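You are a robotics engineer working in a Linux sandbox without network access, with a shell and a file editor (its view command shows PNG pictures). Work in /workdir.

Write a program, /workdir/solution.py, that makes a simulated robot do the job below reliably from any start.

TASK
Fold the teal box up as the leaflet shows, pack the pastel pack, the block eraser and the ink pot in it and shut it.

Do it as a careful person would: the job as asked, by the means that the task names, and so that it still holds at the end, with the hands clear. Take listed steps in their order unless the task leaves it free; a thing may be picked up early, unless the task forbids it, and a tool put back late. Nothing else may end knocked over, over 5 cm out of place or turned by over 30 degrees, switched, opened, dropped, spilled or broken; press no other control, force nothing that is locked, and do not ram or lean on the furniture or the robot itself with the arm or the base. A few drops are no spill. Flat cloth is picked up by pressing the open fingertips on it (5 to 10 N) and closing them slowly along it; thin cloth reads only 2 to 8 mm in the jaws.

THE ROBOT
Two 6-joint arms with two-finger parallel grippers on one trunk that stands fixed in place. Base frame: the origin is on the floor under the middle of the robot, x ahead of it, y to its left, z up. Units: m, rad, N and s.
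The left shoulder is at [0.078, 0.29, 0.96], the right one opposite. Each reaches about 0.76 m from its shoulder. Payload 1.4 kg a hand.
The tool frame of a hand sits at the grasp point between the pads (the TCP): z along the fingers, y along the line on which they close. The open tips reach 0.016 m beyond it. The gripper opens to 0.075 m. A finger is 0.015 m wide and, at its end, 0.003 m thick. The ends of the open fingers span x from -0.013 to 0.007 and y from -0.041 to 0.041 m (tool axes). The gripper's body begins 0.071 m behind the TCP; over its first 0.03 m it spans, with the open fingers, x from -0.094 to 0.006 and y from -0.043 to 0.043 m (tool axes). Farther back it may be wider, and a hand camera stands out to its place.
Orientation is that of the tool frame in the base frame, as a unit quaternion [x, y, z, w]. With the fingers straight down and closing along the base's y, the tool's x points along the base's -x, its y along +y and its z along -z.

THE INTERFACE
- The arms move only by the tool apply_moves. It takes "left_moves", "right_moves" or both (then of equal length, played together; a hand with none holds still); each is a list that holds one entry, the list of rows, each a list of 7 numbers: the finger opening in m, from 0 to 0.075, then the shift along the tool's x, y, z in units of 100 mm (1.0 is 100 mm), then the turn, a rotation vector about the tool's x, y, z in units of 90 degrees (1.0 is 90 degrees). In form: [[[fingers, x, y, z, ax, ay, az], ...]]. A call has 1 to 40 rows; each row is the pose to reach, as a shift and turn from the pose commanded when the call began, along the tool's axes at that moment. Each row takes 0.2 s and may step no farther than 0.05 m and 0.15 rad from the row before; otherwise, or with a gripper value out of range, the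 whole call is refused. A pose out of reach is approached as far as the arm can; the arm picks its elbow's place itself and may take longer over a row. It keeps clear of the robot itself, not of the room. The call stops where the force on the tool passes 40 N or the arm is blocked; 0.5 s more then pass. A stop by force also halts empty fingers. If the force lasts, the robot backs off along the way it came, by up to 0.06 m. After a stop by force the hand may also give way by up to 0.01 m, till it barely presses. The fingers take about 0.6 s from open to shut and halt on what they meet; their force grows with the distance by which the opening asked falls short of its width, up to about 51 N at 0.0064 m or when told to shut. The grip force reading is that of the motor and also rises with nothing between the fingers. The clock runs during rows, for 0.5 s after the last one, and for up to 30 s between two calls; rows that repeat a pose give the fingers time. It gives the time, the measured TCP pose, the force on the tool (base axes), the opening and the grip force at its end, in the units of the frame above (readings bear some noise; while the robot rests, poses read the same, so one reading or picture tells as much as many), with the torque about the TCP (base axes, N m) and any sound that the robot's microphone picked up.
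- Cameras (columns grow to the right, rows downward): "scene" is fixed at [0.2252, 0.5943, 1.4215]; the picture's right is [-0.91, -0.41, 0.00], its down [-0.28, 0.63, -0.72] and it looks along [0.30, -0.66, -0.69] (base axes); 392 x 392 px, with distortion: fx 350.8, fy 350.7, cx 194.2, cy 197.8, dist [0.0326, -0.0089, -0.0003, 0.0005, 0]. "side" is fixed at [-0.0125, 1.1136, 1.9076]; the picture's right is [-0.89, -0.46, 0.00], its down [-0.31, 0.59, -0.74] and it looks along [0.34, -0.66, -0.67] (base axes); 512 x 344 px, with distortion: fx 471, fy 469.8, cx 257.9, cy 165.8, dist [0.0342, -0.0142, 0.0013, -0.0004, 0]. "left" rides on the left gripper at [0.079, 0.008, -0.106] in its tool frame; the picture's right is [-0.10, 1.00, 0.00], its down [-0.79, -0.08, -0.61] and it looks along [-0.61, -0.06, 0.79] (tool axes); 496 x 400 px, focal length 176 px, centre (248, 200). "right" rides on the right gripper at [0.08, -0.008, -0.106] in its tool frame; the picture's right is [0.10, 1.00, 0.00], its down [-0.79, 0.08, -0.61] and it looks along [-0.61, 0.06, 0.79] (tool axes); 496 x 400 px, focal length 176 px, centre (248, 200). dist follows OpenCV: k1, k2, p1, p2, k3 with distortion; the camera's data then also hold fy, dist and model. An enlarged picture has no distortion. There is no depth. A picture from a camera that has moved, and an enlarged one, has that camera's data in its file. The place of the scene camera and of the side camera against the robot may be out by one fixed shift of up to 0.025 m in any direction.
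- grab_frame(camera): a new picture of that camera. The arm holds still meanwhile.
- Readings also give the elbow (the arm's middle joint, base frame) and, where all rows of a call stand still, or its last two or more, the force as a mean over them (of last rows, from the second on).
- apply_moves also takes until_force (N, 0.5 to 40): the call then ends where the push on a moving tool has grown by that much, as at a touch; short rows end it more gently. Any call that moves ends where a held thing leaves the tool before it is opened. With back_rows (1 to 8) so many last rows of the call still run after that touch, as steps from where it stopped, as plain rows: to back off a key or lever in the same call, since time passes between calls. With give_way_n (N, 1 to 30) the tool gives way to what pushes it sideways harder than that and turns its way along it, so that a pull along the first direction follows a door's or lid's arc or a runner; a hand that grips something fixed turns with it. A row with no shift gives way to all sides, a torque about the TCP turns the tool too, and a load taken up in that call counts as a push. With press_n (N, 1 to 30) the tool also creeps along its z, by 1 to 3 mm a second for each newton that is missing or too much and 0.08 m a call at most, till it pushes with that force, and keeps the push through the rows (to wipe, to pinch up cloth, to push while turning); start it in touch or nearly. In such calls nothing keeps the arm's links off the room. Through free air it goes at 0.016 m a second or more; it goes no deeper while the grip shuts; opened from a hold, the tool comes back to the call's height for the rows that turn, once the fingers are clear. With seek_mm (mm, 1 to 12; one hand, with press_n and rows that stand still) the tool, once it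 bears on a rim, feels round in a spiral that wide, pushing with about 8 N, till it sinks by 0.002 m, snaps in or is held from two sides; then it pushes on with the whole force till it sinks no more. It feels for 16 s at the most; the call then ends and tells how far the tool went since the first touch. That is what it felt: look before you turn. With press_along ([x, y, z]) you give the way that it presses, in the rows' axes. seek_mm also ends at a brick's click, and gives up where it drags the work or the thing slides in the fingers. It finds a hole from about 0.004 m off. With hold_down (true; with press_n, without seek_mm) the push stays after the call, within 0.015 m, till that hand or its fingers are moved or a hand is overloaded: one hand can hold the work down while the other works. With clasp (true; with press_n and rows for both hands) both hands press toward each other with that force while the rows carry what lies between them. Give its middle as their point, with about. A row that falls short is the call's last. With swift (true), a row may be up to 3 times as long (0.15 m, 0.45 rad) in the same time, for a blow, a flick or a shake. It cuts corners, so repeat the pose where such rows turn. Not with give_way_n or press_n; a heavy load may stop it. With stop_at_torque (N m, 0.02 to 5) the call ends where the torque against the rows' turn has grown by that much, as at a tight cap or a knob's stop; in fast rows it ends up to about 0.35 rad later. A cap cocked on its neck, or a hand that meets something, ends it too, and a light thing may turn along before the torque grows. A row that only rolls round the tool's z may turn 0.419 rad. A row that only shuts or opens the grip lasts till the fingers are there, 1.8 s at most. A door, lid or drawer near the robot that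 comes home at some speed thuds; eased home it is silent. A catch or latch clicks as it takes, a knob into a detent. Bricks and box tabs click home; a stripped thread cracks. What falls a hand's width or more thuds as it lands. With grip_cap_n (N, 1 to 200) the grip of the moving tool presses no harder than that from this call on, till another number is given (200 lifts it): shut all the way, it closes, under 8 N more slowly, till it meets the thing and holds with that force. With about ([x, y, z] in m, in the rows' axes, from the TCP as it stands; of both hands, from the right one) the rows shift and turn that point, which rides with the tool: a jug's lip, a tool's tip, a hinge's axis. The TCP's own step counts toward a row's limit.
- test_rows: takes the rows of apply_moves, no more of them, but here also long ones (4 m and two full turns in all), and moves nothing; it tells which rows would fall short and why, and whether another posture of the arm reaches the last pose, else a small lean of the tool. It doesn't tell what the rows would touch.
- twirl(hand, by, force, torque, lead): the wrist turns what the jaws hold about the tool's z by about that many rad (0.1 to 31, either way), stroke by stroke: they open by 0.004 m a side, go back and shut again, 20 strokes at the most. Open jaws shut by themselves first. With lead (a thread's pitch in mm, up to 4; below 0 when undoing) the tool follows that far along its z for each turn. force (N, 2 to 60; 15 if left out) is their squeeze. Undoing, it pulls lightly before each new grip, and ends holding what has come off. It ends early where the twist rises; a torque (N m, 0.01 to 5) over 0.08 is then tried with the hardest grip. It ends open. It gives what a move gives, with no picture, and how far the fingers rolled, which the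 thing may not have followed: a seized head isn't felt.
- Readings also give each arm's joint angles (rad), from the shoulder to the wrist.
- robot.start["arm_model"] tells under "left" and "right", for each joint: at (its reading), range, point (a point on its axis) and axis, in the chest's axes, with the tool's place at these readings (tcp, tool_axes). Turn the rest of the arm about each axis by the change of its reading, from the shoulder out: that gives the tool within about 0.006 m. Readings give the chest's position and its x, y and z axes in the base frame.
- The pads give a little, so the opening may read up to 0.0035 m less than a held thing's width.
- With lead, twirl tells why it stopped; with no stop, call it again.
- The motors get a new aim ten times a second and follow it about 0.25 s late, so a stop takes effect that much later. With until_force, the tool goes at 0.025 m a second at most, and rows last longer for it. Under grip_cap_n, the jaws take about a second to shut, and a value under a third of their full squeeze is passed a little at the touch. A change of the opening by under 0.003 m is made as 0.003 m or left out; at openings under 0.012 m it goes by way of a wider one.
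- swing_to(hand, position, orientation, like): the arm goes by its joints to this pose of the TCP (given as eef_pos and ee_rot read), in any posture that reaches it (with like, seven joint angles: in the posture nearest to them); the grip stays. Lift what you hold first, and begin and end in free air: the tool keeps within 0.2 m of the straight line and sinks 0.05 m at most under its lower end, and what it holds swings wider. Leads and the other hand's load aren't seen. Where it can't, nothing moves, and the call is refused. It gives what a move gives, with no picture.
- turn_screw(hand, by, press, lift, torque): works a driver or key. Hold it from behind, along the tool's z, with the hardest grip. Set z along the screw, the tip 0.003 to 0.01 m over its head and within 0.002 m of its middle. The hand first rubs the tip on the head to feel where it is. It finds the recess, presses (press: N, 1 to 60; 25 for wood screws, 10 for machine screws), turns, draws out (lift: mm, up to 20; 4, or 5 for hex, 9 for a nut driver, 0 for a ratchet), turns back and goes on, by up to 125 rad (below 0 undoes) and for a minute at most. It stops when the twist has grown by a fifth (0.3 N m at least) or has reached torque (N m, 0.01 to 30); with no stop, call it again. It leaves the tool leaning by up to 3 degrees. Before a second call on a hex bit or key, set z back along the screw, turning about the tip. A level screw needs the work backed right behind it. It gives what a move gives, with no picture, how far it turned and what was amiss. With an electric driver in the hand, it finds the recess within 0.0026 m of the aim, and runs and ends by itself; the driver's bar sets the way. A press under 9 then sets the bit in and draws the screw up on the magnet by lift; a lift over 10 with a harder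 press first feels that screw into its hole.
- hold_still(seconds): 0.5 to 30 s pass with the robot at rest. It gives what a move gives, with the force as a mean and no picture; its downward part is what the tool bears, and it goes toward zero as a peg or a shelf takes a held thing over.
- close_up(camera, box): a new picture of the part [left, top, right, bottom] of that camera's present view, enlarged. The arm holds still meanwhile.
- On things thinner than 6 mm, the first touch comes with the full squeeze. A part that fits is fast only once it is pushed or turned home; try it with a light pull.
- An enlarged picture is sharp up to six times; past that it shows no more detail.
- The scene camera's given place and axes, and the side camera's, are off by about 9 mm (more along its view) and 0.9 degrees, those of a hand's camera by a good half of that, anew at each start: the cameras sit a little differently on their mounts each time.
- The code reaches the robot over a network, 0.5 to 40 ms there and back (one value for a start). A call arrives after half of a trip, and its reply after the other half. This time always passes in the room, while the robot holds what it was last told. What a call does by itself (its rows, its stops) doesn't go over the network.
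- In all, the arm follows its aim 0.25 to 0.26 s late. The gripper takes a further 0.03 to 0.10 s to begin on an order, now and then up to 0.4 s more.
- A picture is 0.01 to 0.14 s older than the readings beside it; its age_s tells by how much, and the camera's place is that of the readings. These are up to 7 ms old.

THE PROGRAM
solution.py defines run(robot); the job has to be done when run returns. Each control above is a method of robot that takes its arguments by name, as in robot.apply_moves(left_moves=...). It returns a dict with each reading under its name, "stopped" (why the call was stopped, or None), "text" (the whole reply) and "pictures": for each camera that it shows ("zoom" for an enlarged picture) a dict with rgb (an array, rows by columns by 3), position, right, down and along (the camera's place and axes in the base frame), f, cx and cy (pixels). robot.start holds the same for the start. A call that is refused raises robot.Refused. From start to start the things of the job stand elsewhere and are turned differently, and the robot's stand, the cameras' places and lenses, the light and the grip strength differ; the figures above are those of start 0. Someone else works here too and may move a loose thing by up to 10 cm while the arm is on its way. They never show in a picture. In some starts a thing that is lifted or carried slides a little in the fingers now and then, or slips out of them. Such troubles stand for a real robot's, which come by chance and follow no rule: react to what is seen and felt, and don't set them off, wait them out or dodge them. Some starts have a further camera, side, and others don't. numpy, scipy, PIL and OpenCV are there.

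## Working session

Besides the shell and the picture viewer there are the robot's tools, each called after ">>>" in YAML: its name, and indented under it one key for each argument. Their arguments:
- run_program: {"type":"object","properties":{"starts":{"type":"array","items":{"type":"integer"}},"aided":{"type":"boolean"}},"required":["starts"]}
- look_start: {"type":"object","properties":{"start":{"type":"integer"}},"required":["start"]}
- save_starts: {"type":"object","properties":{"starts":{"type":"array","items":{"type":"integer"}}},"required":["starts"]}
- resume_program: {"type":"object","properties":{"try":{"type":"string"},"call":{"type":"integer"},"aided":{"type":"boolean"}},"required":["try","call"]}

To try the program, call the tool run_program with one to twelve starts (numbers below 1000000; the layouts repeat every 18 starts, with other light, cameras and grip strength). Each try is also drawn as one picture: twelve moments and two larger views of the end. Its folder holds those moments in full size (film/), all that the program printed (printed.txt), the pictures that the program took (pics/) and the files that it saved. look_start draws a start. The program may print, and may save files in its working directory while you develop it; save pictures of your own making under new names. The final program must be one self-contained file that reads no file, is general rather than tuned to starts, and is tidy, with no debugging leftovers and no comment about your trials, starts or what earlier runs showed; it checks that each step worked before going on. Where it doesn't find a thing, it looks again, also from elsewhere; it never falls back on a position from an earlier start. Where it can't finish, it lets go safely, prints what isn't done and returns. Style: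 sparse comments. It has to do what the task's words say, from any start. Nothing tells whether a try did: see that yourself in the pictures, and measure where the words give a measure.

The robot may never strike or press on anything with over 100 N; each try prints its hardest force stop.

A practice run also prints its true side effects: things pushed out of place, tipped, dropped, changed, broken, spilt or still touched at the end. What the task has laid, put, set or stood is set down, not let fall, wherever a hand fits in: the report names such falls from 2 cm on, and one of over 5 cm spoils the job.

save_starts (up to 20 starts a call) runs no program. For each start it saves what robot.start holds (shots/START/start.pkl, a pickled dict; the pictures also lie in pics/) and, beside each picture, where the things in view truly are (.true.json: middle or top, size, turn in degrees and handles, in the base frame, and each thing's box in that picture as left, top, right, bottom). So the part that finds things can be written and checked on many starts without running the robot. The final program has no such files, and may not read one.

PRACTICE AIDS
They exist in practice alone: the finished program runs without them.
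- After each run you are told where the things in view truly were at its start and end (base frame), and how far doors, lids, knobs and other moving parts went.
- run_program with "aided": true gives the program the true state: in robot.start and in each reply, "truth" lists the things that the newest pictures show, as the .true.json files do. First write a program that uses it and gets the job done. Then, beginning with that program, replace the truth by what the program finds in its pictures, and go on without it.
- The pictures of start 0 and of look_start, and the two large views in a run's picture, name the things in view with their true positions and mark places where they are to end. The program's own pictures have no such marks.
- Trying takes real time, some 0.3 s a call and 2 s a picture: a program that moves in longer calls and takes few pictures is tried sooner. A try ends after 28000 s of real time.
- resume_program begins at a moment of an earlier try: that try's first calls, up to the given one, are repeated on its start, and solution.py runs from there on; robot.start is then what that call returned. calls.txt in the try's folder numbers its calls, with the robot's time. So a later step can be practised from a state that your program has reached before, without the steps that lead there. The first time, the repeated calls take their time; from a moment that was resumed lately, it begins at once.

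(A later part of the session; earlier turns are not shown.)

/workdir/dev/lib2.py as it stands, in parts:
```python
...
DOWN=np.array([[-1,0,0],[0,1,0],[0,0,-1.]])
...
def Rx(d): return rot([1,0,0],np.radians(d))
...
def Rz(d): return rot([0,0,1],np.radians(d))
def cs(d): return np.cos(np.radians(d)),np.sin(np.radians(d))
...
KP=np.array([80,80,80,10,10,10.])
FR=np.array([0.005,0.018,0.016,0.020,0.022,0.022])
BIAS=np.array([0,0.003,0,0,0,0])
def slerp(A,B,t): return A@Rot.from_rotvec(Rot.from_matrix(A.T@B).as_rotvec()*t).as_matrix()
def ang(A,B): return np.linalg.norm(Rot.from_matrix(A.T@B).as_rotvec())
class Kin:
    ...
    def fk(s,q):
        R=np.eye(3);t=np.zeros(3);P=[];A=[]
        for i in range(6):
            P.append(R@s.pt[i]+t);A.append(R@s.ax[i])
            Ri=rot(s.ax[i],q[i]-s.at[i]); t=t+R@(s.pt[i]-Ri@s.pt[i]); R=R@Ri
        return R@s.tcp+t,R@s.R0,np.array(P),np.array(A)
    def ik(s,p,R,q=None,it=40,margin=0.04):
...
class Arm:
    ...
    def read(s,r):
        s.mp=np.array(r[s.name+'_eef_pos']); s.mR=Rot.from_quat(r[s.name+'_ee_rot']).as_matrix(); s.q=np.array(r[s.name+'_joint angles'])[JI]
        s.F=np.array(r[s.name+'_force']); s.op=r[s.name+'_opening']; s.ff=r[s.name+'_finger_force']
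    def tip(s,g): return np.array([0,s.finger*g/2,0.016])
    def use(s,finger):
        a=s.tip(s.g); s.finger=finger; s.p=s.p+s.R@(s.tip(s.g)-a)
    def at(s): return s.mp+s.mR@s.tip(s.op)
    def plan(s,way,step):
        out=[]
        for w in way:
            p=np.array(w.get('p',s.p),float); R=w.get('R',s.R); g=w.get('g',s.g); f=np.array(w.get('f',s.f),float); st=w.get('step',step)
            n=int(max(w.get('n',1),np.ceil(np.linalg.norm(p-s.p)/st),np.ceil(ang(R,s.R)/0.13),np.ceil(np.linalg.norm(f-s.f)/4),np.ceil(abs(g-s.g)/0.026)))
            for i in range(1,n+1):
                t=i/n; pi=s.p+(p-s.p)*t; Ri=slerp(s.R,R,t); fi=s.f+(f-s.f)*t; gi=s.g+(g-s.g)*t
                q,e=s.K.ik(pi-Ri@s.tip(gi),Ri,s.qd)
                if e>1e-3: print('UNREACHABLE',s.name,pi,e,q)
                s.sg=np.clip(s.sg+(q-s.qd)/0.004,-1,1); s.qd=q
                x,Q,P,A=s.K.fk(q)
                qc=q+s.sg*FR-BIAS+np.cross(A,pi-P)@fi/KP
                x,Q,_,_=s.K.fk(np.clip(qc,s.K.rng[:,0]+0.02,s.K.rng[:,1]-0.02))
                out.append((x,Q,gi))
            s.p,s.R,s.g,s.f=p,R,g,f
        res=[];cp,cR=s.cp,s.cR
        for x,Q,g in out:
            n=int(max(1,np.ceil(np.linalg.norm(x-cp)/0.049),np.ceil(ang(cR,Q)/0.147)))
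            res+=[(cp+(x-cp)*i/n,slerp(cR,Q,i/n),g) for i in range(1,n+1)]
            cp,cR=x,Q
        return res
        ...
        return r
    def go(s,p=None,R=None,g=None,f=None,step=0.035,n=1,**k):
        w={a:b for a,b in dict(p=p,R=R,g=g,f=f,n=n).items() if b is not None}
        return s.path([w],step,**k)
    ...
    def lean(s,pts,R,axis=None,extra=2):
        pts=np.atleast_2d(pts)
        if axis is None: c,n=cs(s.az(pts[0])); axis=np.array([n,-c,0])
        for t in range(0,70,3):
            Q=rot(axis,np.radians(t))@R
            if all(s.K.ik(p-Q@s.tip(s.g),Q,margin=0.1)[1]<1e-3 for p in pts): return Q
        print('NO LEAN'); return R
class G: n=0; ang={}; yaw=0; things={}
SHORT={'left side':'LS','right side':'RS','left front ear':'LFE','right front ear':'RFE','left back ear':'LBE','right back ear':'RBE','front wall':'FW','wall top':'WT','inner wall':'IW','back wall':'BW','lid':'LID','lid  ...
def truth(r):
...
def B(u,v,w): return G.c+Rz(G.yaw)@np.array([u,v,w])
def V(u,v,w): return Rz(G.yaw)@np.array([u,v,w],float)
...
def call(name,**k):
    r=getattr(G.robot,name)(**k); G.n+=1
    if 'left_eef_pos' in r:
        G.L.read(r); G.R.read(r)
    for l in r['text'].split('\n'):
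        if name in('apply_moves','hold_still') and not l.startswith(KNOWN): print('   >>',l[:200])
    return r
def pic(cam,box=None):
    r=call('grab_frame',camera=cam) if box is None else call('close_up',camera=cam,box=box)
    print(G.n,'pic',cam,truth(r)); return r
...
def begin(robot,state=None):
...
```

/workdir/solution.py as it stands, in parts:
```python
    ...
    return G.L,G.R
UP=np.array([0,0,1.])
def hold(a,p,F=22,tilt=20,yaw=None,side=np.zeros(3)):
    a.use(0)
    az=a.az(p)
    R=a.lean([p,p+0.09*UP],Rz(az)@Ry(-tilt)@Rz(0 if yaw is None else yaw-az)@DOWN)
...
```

```bash
cd /workdir && python3 - <<'E'
s=open('dev/lib2.py').read()
a=s.index("    def plan(s,way,step):"); b=s.index("    def go(s,")
new='''    def count(s,w,step):
        return int(max(w.get('n',1),np.ceil(np.linalg.norm(w.get('p',s.p)-s.p)/w.get('step',step)),np.ceil(ang(w.get('R',s.R),s.R)/0.13),
                       np.ceil(np.linalg.norm(w.get('f',s.f)-s.f)/4),np.ceil(abs(w.get('g',s.g)-s.g)/0.026)))
    def expand(s,w,n):
        out=[]
        p=np.array(w.get('p',s.p),float); R=w.get('R',s.R); g=w.get('g',s.g); f=np.array(w.get('f',s.f),float)
        for i in range(1,n+1):
            t=i/n; pi=s.p+(p-s.p)*t; Ri=slerp(s.R,R,t); fi=s.f+(f-s.f)*t; gi=s.g+(g-s.g)*t
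            q,e=s.K.ik(pi-Ri@s.tip(gi),Ri,s.qd)
            if e>1e-3: print('UNREACHABLE',s.name,pi,e,q)
            s.sg=np.clip(s.sg+(q-s.qd)/0.004,-1,1); s.qd=q
            x,Q,P,A=s.K.fk(q)
            qc=q+s.sg*FR-BIAS+np.cross(A,pi-P)@fi/KP
            x,Q,_,_=s.K.fk(np.clip(qc,s.K.rng[:,0]+0.02,s.K.rng[:,1]-0.02))
            out.append((x,Q,gi))
        s.p,s.R,s.g,s.f=p,R,g,f
        return out
    def rows(s,poses):
        rows=[[float(np.clip(g,0,0.075))]+list(s.cR.T@(x-s.cp)*10)+list(Rot.from_matrix(s.cR.T@Q).as_rotvec()/(np.pi/2)) for x,Q,g in poses]
        s.cp,s.cR=poses[-1][:2]
        return [rows]
    def path(s,way,step=0.035,tag='',**k): return play({s:way},step,tag,**k)
    def state(s):
        return '%s e%s F%s op%.1f'%(s.name[0],np.round(Rz(-G.yaw)@(s.at()-s.p)*1e3).astype(int),np.round(Rz(-G.yaw)@s.F).astype(int),s.op*1e3)
'''
s=s[:a]+new+s[b:]
s=s.replace("class G:",'''def play(ways,step=0.035,tag='',**k):
    arms=list(ways); raw={a:[] for a in arms}
    for i in range(max(map(len,ways.values()))):
        ws={a:(ways[a][i] if i<len(ways[a]) else {}) for a in arms}
        n=max(a.count(ws[a],step) for a in arms)
        for a in arms: raw[a]+=a.expand(ws[a],n)
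    poses={a:[] for a in arms}; last={a:(a.cp,a.cR) for a in arms}
    for i in range(len(raw[arms[0]])):
        n=int(max(max(1,np.ceil(np.linalg.norm(raw[a][i][0]-last[a][0])/0.049),np.ceil(ang(last[a][1],raw[a][i][1])/0.147)) for a in arms))
        for a in arms:
            (cp,cR),(x,Q,g)=last[a],raw[a][i]
            poses[a]+=[(cp+(x-cp)*j/n,slerp(cR,Q,j/n),g) for j in range(1,n+1)]; last[a]=(x,Q)
    for i in range(0,len(poses[arms[0]]),40):
        r=call('apply_moves',**{a.name+'_moves':a.rows(poses[a][i:i+40]) for a in arms},**k)
        if r['stopped'] or 'out of reach' in r['text']:
            print('STOP',r['stopped'],[l for l in r['text'].split('\\n') if 'reach' in l])
            for a in arms: a.cp,a.cR=a.mp.copy(),a.mR.copy()
            break
    print(G.n,tag,' '.join(a.state() for a in arms),'|',truth(r))
    return r
class G:''')
s+='''
UP=np.array([0,0,1.])
Z=np.zeros(3)
'''
open('dev/lib3.py','w').write(s)
E
cat > dev/e9.py <<'E'
def squeeze(P,tilt,top=30):
    L,R=G.L,G.R
    S={L:1,R:-1}; Rs={}
    for a,s in S.items():
        Rs[a]=a.lean([B(0,s*0.16,0),B(0,s*0.13,0.06)],Rz(G.yaw)@Rx(-s*tilt)@DOWN,axis=V(0,-1,0))
        a.use(1 if Rs[a][:,1]@V(0,s,0)>0 else -1)
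    Lw=0.044
    play({a:[dict(p=B(0,s*0.16,0.06),R=Rs[a],g=0.05),dict(p=B(0,s*0.159,0.002),step=0.015),dict(f=-2*UP)] for a,s in S.items()},tag='down')
    play({a:[dict(p=B(0,s*0.1455,0.002),f=V(0,-s*2,-1.5),step=0.004),dict(f=V(0,-s*P,-1.5),n=6)] for a,s in S.items()},tag='touch')
    pic('left',[200,130,320,230])
    for ts in ([1,2,3,4],[6,8,10],[12,15,18],[22,26,30],[35,40,45]):
        play({a:[dict(p=B(0,s*(0.1015+Lw*cs(t)[0]),0.002+Lw*cs(t)[1]),f=V(0,-s*P*cs(t)[0],-P*cs(t)[1]*0.7+min(t/10,1)*2-0.5)) for t in ts] for a,s in S.items()},tag='lift%d'%ts[-1])
    pic('left',[200,130,320,230])
    play({a:[dict(f=Z),dict(p=B(0,s*0.165,0.04))] for a,s in S.items()},tag='off')
def run(robot):
    L,R=begin(robot)
    squeeze(15,10)
E
cat dev/lib3.py dev/e9.py > solution.py
```

```text
(no output)
```

>>> run_program:
  starts: [0,5,15,17]
  aided: true

```text
start 0: the program ran to its end; ended at 13 s after 10 calls; force stops 0; side effects: none; picture: runs/014_start0/film.png
truly, at the start (base frame, m): teal box middle [0.411, 0.104, 0.741], turned -85.0 degrees; pastel pack middle [0.433, -0.11, 0.748], turned -36.0 degrees; teal box inside top [0.413, 0.104, 0.743], turned -85.0 degrees; block eraser middle [0.319, -0.12, 0.748], turned 38.0 degrees; ink pot middle [0.638, -0.056, 0.755], turned 167.0 degrees; teal box wall top middle [0.301, 0.094, 0.741], turned to -0.0 degrees (shut 90.0, open 0.0); teal box front wall middle [0.326, 0.096, 0.741], turned to -0.0 degrees (shut 90.0, open 0.0); teal box inner wall middle [0.276, 0.092, 0.741], turned to 0.0 degrees (shut 90.0, open 0.0); teal box left front ear middle [0.313, 0.219, 0.741], turned to -0.0 degrees (shut 90.0, open 0.0); teal box right front ear middle [0.334, -0.026, 0.741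], turned to -0.0 degrees (shut 90.0, open 0.0); teal box left side middle [0.4, 0.227, 0.741], turned to 0.0 degrees (shut 90.0, open 0.0); teal box right side middle [0.422, -0.019, 0.741], turned to 0.0 degrees (shut 90.0, open 0.0); teal box back wall middle [0.496, 0.111, 0.741], turned to -0.0 degrees (shut 90.0, open 0.0); teal box left back ear middle [0.485, 0.234, 0.741], turned to 0.0 degrees (shut 90.0, open 0.0); teal box right back ear middle [0.506, -0.011, 0.741], turned to 0.0 degrees (shut 90.0, open 0.0); teal box lid middle [0.577, 0.118, 0.741], turned to -0.0 degrees (shut 90.0, open 0.0)
truly, at the end (base frame, m): teal box middle [0.392, 0.083, 0.742], turned -86.0 degrees; pastel pack middle [0.433, -0.111, 0.748], turned -36.0 degrees; teal box inside top [0.394, 0.083, 0.743], turned -86.0 degrees; block eraser middle [0.319, -0.12, 0.748], turned 38.0 degrees; ink pot middle [0.638, -0.056, 0.755], turned 167.0 degrees; teal box right side middle [0.401, -0.039, 0.742], turned to 0.3 degrees (shut 90.0, open 0.0); teal box left side middle [0.383, 0.206, 0.742], turned to 0.0 degrees (shut 90.0, open 0.0); teal box right front ear middle [0.313, -0.046, 0.742], turned to 1.2 degrees (shut 90.0, open 0.0); teal box right back ear middle [0.486, -0.033, 0.742], turned to 0.5 degrees (shut 90.0, open 0.0); teal box left front ear middle [0.296, 0.2, 0.742], turned to 0.5 degrees (shut 90.0, open 0.0); teal box left back ear middle [0.468, 0.212, 0.742], turned to 1.2 degrees (shut 90.0, open 0.0); teal box front wall middle [0.307, 0.077, 0.742], turned to 0.1 degrees (shut 90.0, open 0.0); teal box back wall middle [0.478, 0.09, 0.742], turned to 0.0 degrees (shut 90.0, open 0.0); teal box right lid wing middle [0.569, -0.017, 0.742], turned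 to 0.0 degrees (shut 90.0, open 0.0); teal box left lid wing middle [0.553, 0.208, 0.742], turned to 0.0 degrees (shut 90.0, open 0.0); teal box wall top middle [0.282, 0.075, 0.742], turned to -0.1 degrees (shut 90.0, open 0.0)
truly, parts that move: teal box wall top turns from 90 (shut) to 0 (open) degrees: -0 at the start, -0.1 to -0 on the way, -0.1 at the end; teal box front wall turns from 90 (shut) to 0 (open) degrees: -0 at the start, -0 to 0.1 on the way, 0.1 at the end; teal box inner wall turns from 90 (shut) to 0 (open) degrees: 0 at the start, 0 to 0 on the way, 0 at the end; teal box left front ear turns from 90 (shut) to 0 (open) degrees: -0 at the start, -0 to 0.5 on the way, 0.5 at the end; teal box right front ear turns from 90 (shut) to 0 (open) degrees: -0 at the start, -0 to 1.2 on the way, 1.2 at the end; teal box left side turns from 90 (shut) to 0 (open) degrees: 0 at the start, 0 to 0 on the way, 0 at the end; teal box right side turns from 90 (shut) to 0 (open) degrees: 0 at the start, 0 to 0.3 on the way, 0.3 at the end; teal box back wall turns from 90 (shut) to 0 (open) degrees: -0 at the start, -0 to 0.5 on the way, 0 at the end
1 down l e[-4  2 -1] F[0 0 6] op50.1 r e[-1  0 -1] F[1 0 5] op50.1 | 
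2 touch l e[ 2 -7 -1] F[-2 14  2] op51.2 r e[-3  9  1] F[ -1 -13   2] op51.2 | box [0.412, 0.101, 0.742] -86.0 t0
3 pic left 
4 lift4 l e[-1 -5  0] F[-1 14 -1] op51.2 r e[-2 10 -1] F[ -1 -13  -2] op51.2 | box [0.412, 0.1, 0.743] -86.0 t1
5 lift10 l e[-2 -6 -1] F[ 0 13  0] op51.2 r e[-5  9 -4] F[  0 -13  -2] op51.2 | box [0.409, 0.097, 0.745] -86.0 t1
6 lift18 l e[-5 -4 -4] F[ 1 14  0] op51.2 r e[ -5   7 -10] F[  0 -14  -2] op51.2 | box [0.405, 0.094, 0.747] -86.0 t2
7 lift30 l e[-6 -2 -7] F[ 1 13 -1] op51.2 r e[ -9   1 -15] F[ -1 -13  -2] op51.2 | box [0.399, 0.089, 0.751] -86.0 t3
8 lift45 l e[ -6   4 -11] F[-1 11  0] op51.0 r e[ -9  -8 -24] F[  1 -11  -2] op51.0 | box [0.393, 0.082, 0.754] -86.0 t3
9 pic left box [0.393, 0.082, 0.754] -86.0 t3
10 off l e[-4  3 -2] F[ 1  0 -2] op50.1 r e[-3 -1 -5] F[ 2  1 -1] op50.1 | box [0.392, 0.083, 0.742] -86.0 t0 RFE 1 LBE 1

start 5: the program ran to its end; ended at 14 s after 10 calls; force stops 0; side effects: none; picture: runs/014_start5/film.png
truly, at the start (base frame, m): teal box middle [0.379, 0.108, 0.741], turned -84.0 degrees; pastel pack middle [0.395, -0.077, 0.748], turned 130.0 degrees; teal box inside top [0.38, 0.108, 0.743], turned -84.0 degrees; block eraser middle [0.549, -0.085, 0.748], turned 147.0 degrees; ink pot middle [0.652, -0.001, 0.755], turned 108.0 degrees; teal box left side middle [0.365, 0.23, 0.741], turned to 0.0 degrees (shut 90.0, open 0.0); teal box left front ear middle [0.278, 0.22, 0.741], turned to -0.0 degrees (shut 90.0, open 0.0); teal box front wall middle [0.294, 0.098, 0.741], turned to -0.0 degrees (shut 90.0, open 0.0); teal box left back ear middle [0.45, 0.239, 0.741], turned to 0.0 degrees (shut 90.0, open 0.0); teal box wall top middle [0.269, 0.095, 0.741],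 turned to -0.0 degrees (shut 90.0, open 0.0); teal box back wall middle [0.464, 0.117, 0.741], turned to -0.0 degrees (shut 90.0, open 0.0); teal box inner wall middle [0.245, 0.093, 0.741], turned to -0.0 degrees (shut 90.0, open 0.0); teal box left lid wing middle [0.534, 0.238, 0.741], turned to 0.0 degrees (shut 90.0, open 0.0); teal box right side middle [0.392, -0.015, 0.741], turned to 0.0 degrees (shut 90.0, open 0.0); teal box lid middle [0.544, 0.126, 0.741], turned to -0.0 degrees (shut 90.0, open 0.0); teal box right front ear middle [0.305, -0.024, 0.741], turned to -0.0 degrees (shut 90.0, open 0.0)
truly, at the end (base frame, m): teal box middle [0.389, 0.079, 0.742], turned -81.0 degrees; pastel pack middle [0.394, -0.092, 0.748], turned 104.0 degrees; teal box inside top [0.39, 0.079, 0.743], turned -81.0 degrees; block eraser middle [0.549, -0.085, 0.748], turned 147.0 degrees; ink pot middle [0.652, -0.001, 0.755], turned 108.0 degrees; teal box right side middle [0.408, -0.043, 0.742], turned to 0.0 degrees (shut 90.0, open 0.0); teal box left side middle [0.37, 0.201, 0.742], turned to -0.0 degrees (shut 90.0, open 0.0); teal box left front ear middle [0.283, 0.187, 0.742], turned to 0.0 degrees (shut 90.0, open 0.0); teal box right back ear middle [0.492, -0.029, 0.742], turned to 0.0 degrees (shut 90.0, open 0.0); teal box right front ear middle [0.321, -0.056, 0.742], turned to 0.0 degrees (shut 90.0, open 0.0); teal box left back ear middle [0.454, 0.214, 0.742], turned to 0.0 degrees (shut 90.0, open 0.0); teal box back wall middle [0.473, 0.092, 0.742], turned to -0.0 degrees (shut 90.0, open 0.0); teal box front wall middle [0.304, 0.066, 0.742], turned to -0.0 degrees (shut 90.0, open 0.0); teal box right lid wing middle [0.573, -0.006, 0.742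], turned to 0.0 degrees (shut 90.0, open 0.0); teal box wall top middle [0.279, 0.062, 0.742], turned to -0.0 degrees (shut 90.0, open 0.0); teal box left lid wing middle [0.538, 0.217, 0.742], turned to 0.0 degrees (shut 90.0, open 0.0)
truly, parts that move: teal box left side turns from 90 (shut) to 0 (open) degrees: 0 at the start, 0 to 0 on the way, -0 at the end; teal box left front ear turns from 90 (shut) to 0 (open) degrees: -0 at the start, -0 to -0 on the way, 0 at the end; teal box front wall turns from 90 (shut) to 0 (open) degrees: -0 at the start, -0 to -0 on the way, -0 at the end; teal box left back ear turns from 90 (shut) to 0 (open) degrees: 0 at the start, 0 to 0 on the way, 0 at the end; teal box wall top turns from 90 (shut) to 0 (open) degrees: -0 at the start, -0 to -0 on the way, -0 at the end; teal box back wall turns from 90 (shut) to 0 (open) degrees: -0 at the start, -0 to -0 on the way, -0 at the end; teal box inner wall turns from 90 (shut) to 0 (open) degrees: -0 at the start, -0 to -0 on the way, -0 at the end; teal box left lid wing turns from 90 (shut) to 0 (open) degrees: 0 at the start, 0 to 0 on the way, 0 at the end
1 down l e[-4 -1 -1] F[0 2 9] op50.0 r e[-2  4 14] F[ 2 -1 13] op50.0 | 
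2 touch l e[ 10 -71  10] F[-2  0  0] op50.0 r e[ 4 87 21] F[-2 -2  0] op50.0 | box [0.389, 0.079, 0.742] -81.0 t0
3 pic left 
4 lift4 l e[ 13 -78  16] F[ 1 -1  0] op50.0 r e[ 7 86 21] F[0 0 0] op50.0 | 
5 lift10 l e[ 12 -77  18] F[ 0 -1 -2] op50.0 r e[ 5 86 19] F[ 0  1 -1] op50.0 | 
6 lift18 l e[ 12 -74  15] F[0 0 0] op50.0 r e[ 3 84 15] F[ 1  0 -1] op50.0 | 
7 lift30 l e[ 12 -66   8] F[ 0  1 -1] op50.0 r e[-1 77  7] F[ 0 -1 -1] op50.0 | 
8 lift45 l e[  9 -52   1] F[ 0  0 -1] op50.0 r e[-1 62  0] F[-1  0  0] op50.0 | 
9 pic left 
10 off l e[-6  0 -4] F[ 1 -1 -1] op50.0 r e[-2  4 -2] F[3 1 0] op50.0 |

start 15: the program ran to its end; ended at 13 s after 10 calls; force stops 0; side effects: none; picture: runs/014_start15/film.png
truly, at the start (base frame, m): teal box middle [0.399, 0.13, 0.741], turned -80.0 degrees; pastel pack middle [0.305, -0.082, 0.748], turned -77.0 degrees; teal box inside top [0.401, 0.13, 0.743], turned -80.0 degrees; block eraser middle [0.453, -0.114, 0.748], turned 121.0 degrees; ink pot middle [0.527, -0.081, 0.755], turned 158.0 degrees; teal box front wall middle [0.315, 0.114, 0.741], turned to -0.0 degrees (shut 90.0, open 0.0); teal box wall top middle [0.29, 0.11, 0.741], turned to -0.0 degrees (shut 90.0, open 0.0); teal box inner wall middle [0.266, 0.105, 0.741], turned to 0.0 degrees (shut 90.0, open 0.0); teal box left front ear middle [0.29, 0.235, 0.741], turned to -0.0 degrees (shut 90.0, open 0.0); teal box right front ear middle [0.335, -0.007, 0.741], turned to -0.0 degrees (shut 90.0, open 0.0); teal box left side middle [0.377, 0.251, 0.741], turned to 0.0 degrees (shut 90.0, open 0.0); teal box right side middle [0.421, 0.009, 0.741], turned to 0.0 degrees (shut 90.0, open 0.0); teal box back wall middle [0.483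, 0.145, 0.741], turned to -0.0 degrees (shut 90.0, open 0.0); teal box left back ear middle [0.461, 0.266, 0.741], turned to 0.0 degrees (shut 90.0, open 0.0); teal box right back ear middle [0.505, 0.024, 0.741], turned to 0.0 degrees (shut 90.0, open 0.0); teal box lid middle [0.562, 0.16, 0.741], turned to -0.0 degrees (shut 90.0, open 0.0)
truly, at the end (base frame, m): teal box middle [0.397, 0.131, 0.742], turned -76.0 degrees; pastel pack middle [0.305, -0.082, 0.748], turned -77.0 degrees; teal box inside top [0.399, 0.131, 0.743], turned -76.0 degrees; block eraser middle [0.453, -0.114, 0.748], turned 121.0 degrees; ink pot middle [0.527, -0.081, 0.755], turned 158.0 degrees; teal box right side middle [0.427, 0.012, 0.742], turned to 0.1 degrees (shut 90.0, open 0.0); teal box left side middle [0.367, 0.251, 0.742], turned to 0.6 degrees (shut 90.0, open 0.0); teal box right back ear middle [0.509, 0.033, 0.742], turned to 1.3 degrees (shut 90.0, open 0.0); teal box right front ear middle [0.342, -0.01, 0.742], turned to 1.3 degrees (shut 90.0, open 0.0); teal box left front ear middle [0.282, 0.229, 0.742], turned to 1.2 degrees (shut 90.0, open 0.0); teal box left back ear middle [0.45, 0.271, 0.742], turned to 0.6 degrees (shut 90.0, open 0.0); folded red t-shirt middle [0.395, 0.42, 0.771], turned -89.0 degrees; folded red t-shirt middle [0.405, 0.424, 0.75], turned -91.0 degrees; teal box back wall middle [0.48, 0.152, 0.742], turned to -0.0 degrees (shut 90.0, open 0.0); teal box front wall middle [0.314, 0.11, 0.742], turned to 0.2 degrees (shut 90.0, open 0.0); teal box right lid wing middle [0.588, 0.063, 0.742], turned to -0.0 degrees (shut 90.0, open 0.0)
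truly, parts that move: teal box front wall turns from 90 (shut) to 0 (open) degrees: -0 at the start, -0 to 0.2 on the way, 0.2 at the end; teal box wall top turns from 90 (shut) to 0 (open) degrees: -0 at the start, -0 to -0 on the way, -0 at the end; teal box inner wall turns from 90 (shut) to 0 (open) degrees: 0 at the start, 0 to 0 on the way, 0 at the end; teal box left front ear turns from 90 (shut) to 0 (open) degrees: -0 at the start, -0 to 1.2 on the way, 1.2 at the end; teal box right front ear turns from 90 (shut) to 0 (open) degrees: -0 at the start, -0 to 1.3 on the way, 1.3 at the end; teal box left side turns from 90 (shut) to 0 (open) degrees: 0 at the start, 0 to 0.6 on the way, 0.6 at the end; teal box right side turns from 90 (shut) to 0 (open) degrees: 0 at the start, 0 to 0.1 on the way, 0.1 at the end; teal box back wall turns from 90 (shut) to 0 (open) degrees: -0 at the start, -0.2 to -0 on the way, -0 at the end
1 down l e[-6  0 -2] F[1 1 5] op49.9 r e[-4  2  0] F[ 1 -1  5] op50.2 | 
2 touch l e[ 2 -8 -1] F[-2 14  2] op51.2 r e[-4  7  2] F[ -1 -15   1] op51.5 | box [0.402, 0.131, 0.742] -80.0 t0
3 pic left 
4 lift4 l e[-4 -7  0] F[ 0 15 -1] op51.2 r e[-4  8  7] F[ -2 -16   0] op51.5 | box [0.402, 0.132, 0.747] -78.0 t1
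5 lift10 l e[-2 -7 -2] F[ 2 15 -2] op51.2 r e[-6  7  5] F[ -3 -16   0] op51.5 | box [0.402, 0.133, 0.75] -77.0 t1
6 lift18 l e[-3 -5 -6] F[ 1 15 -1] op51.2 r e[-7  6  2] F[ -2 -15   0] op51.5 | box [0.4, 0.133, 0.752] -76.0 t2
7 lift30 l e[ 0 -2 -7] F[ 0 13 -2] op51.2 r e[-9  1 -4] F[ -4 -15   1] op51.5 | box [0.4, 0.132, 0.757] -76.0 t2
8 lift45 l e[ -1   3 -12] F[ 1 11 -1] op51.2 r e[-10  -8 -14] F[ -2 -14   1] op51.2 | box [0.399, 0.13, 0.759] -76.0 t3
9 pic left box [0.399, 0.13, 0.759] -76.0 t3
10 off l e[-4  0  0] F[1 0 0] op49.9 r e[-2 -1 -6] F[5 0 0] op50.2 | box [0.397, 0.131, 0.742] -76.0 t0 RBE 1 RFE 1 LFE 1

start 17: the program ran to its end; ended at 13 s after 10 calls; force stops 0; side effects: none; picture: runs/014_start17/film.png
truly, at the start (base frame, m): teal box middle [0.391, 0.117, 0.741], turned -77.0 degrees; pastel pack middle [0.288, -0.115, 0.748], turned 97.0 degrees; teal box inside top [0.393, 0.117, 0.743], turned -77.0 degrees; block eraser middle [0.521, -0.116, 0.748], turned -92.0 degrees; ink pot middle [0.432, -0.088, 0.755], turned -40.0 degrees; teal box right front ear middle [0.334, -0.023, 0.741], turned to -0.0 degrees (shut 90.0, open 0.0); teal box left front ear middle [0.277, 0.216, 0.741], turned to -0.0 degrees (shut 90.0, open 0.0); teal box front wall middle [0.308, 0.097, 0.741], turned to -0.0 degrees (shut 90.0, open 0.0); teal box wall top middle [0.283, 0.091, 0.741], turned to -0.0 degrees (shut 90.0, open 0.0); teal box inner wall middle [0.26, 0.086, 0.741], turned to 0.0 degrees (shut 90.0, open 0.0); teal box left side middle [0.362, 0.237, 0.741], turned to 0.0 degrees (shut 90.0, open 0.0); teal box right side middle [0.419, -0.003, 0.741], turned to 0.0 degrees (shut 90.0, open 0.0); teal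 box left back ear middle [0.445, 0.256, 0.741], turned to 0.0 degrees (shut 90.0, open 0.0); teal box back wall middle [0.474, 0.137, 0.741], turned to -0.0 degrees (shut 90.0, open 0.0); teal box right back ear middle [0.502, 0.017, 0.741], turned to 0.0 degrees (shut 90.0, open 0.0); folded red t-shirt middle [0.395, 0.42, 0.771], turned -89.0 degrees
truly, at the end (base frame, m): teal box middle [0.388, 0.135, 0.742], turned -80.0 degrees; pastel pack middle [0.288, -0.115, 0.748], turned 97.0 degrees; teal box inside top [0.39, 0.135, 0.743], turned -80.0 degrees; block eraser middle [0.521, -0.116, 0.748], turned -92.0 degrees; ink pot middle [0.432, -0.088, 0.755], turned -40.0 degrees; teal box right side middle [0.41, 0.013, 0.742], turned to -0.0 degrees (shut 90.0, open 0.0); teal box left side middle [0.366, 0.256, 0.742], turned to -0.0 degrees (shut 90.0, open 0.0); teal box right front ear middle [0.324, -0.002, 0.742], turned to 0.0 degrees (shut 90.0, open 0.0); teal box left front ear middle [0.28, 0.24, 0.742], turned to 0.0 degrees (shut 90.0, open 0.0); teal box right back ear middle [0.494, 0.029, 0.742], turned to 0.0 degrees (shut 90.0, open 0.0); teal box left back ear middle [0.45, 0.271, 0.742], turned to 0.0 degrees (shut 90.0, open 0.0); folded red t-shirt middle [0.395, 0.42, 0.771], turned -89.0 degrees; folded red t-shirt middle [0.405, 0.424, 0.75], turned -91.0 degrees; teal box front wall middle [0.304, 0.119, 0.742], turned to -0.0 degrees (shut 90.0, open 0.0); teal box back wall middle [0.473, 0.15, 0.742], turned to -0.0 degrees (shut 90.0, open 0.0); teal box left lid wing middle [0.534, 0.276, 0.742], turned to 0.0 degrees (shut 90.0, open 0.0)
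truly, parts that move: teal box right front ear turns from 90 (shut) to 0 (open) degrees: -0 at the start, -0 to -0 on the way, 0 at the end; teal box left front ear turns from 90 (shut) to 0 (open) degrees: -0 at the start, -0 to -0 on the way, 0 at the end; teal box front wall turns from 90 (shut) to 0 (open) degrees: -0 at the start, -0 to -0 on the way, -0 at the end; teal box wall top turns from 90 (shut) to 0 (open) degrees: -0 at the start, -0 to -0 on the way, 0 at the end; teal box inner wall turns from 90 (shut) to 0 (open) degrees: 0 at the start, 0 to 0 on the way, 0 at the end; teal box left side turns from 90 (shut) to 0 (open) degrees: 0 at the start, 0 to 0 on the way, -0 at the end; teal box right side turns from 90 (shut) to 0 (open) degrees: 0 at the start, 0 to 0 on the way, -0 at the end; teal box left back ear turns from 90 (shut) to 0 (open) degrees: 0 at the start, 0 to 0 on the way, 0 at the end
1 down l e[-2 -2 -3] F[0 1 2] op50.0 r e[-3  1 -1] F[0 0 6] op50.2 | 
2 touch l e[ 16 -73  13] F[-1  0  1] op50.0 r e[-4 88 18] F[-3 -1  1] op50.2 | box [0.388, 0.135, 0.742] -80.0 t0
3 pic left 
4 lift4 l e[  6 -71  16] F[-1  0 -1] op50.0 r e[-2 95 21] F[1 1 0] op50.2 | 
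5 lift10 l e[  5 -71  15] F[1 0 0] op50.0 r e[-1 95 19] F[ 0  0 -1] op50.2 | 
6 lift18 l e[  5 -71  13] F[0 0 0] op50.0 r e[-1 92 16] F[ 1 -1 -1] op50.2 | 
7 lift30 l e[  2 -66   8] F[0 1 0] op50.0 r e[-2 82  8] F[ 0 -1 -1] op50.2 | 
8 lift45 l e[  2 -52   1] F[ 0  1 -2] op50.0 r e[-1 65  2] F[-3 -1  0] op50.2 | 
9 pic left 
10 off l e[-5 -5  0] F[ 1  1 -1] op50.0 r e[-3 -1 -5] F[ 3  1 -1] op50.2 |
```

```bash
cd /workdir && cat > dev/e10.py <<'E'
def safe(a): return dict(p=a.p+max(0,0.82-a.p[2])*UP,f=Z)
def lift(s,P,tilt,N=25):
    a,h=(G.L,G.R) if s>0 else (G.R,G.L)
    n=V(0,s,0); Lw=0.044
    R=a.lean([B(0,s*0.17,0),B(0,s*0.13,0.06)],Rz(G.yaw)@Rx(-s*tilt)@DOWN,axis=V(0,-1,0))
    a.use(1 if R[:,1]@n>0 else -1); h.use(0)
    ph=B(-0.01,-s*0.05,0)
    Rh=h.lean([ph,ph+0.08*UP],Rz(G.yaw)@Rx(s*25)@DOWN,axis=V(0,-1,0))
    E=B(0,s*0.1455,0)
    play({a:[safe(a),dict(p=E+0.013*n+0.06*UP,R=R,g=0.07),dict(p=E+0.013*n+0.002*UP,step=0.02),dict(f=-5*UP)],
          h:[safe(h),dict(p=ph+0.06*UP,R=Rh,g=0),dict(p=ph+0.005*UP),dict(f=-N*UP)]},tag='down')
    play({a:[dict(p=E+0.002*UP,f=-P*n-5*UP,n=8)],h:[dict(f=-N*UP+0.6*P*n)]},tag='touch')
    d=(a.at()-a.p)@n
    if d<-0.03: print('MISSED')
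    else:
        E=a.at(); H=E-Lw*n
        for ts in ([0,1,2,3,4],[6,8,10],[12,15,18],[22,26,30],[35,40,45]):
            a.path([dict(p=H+Lw*(cs(t)[0]*n+cs(t)[1]*UP),f=-P*(cs(t)[0]*n+cs(t)[1]*UP)+2*(cs(t)[0]*UP-cs(t)[1]*n)) for t in ts],tag='lift%d'%ts[-1])
    play({a:[dict(f=Z),dict(p=B(0,s*0.165,0.06))],h:[dict(f=Z),dict(p=ph+0.06*UP)]},tag='off')
def run(robot):
    L,R=begin(robot)
    lift(1,15,10)
    lift(-1,15,10)
E
cat dev/lib3.py dev/e10.py > solution.py
```

```text
(no output)
```

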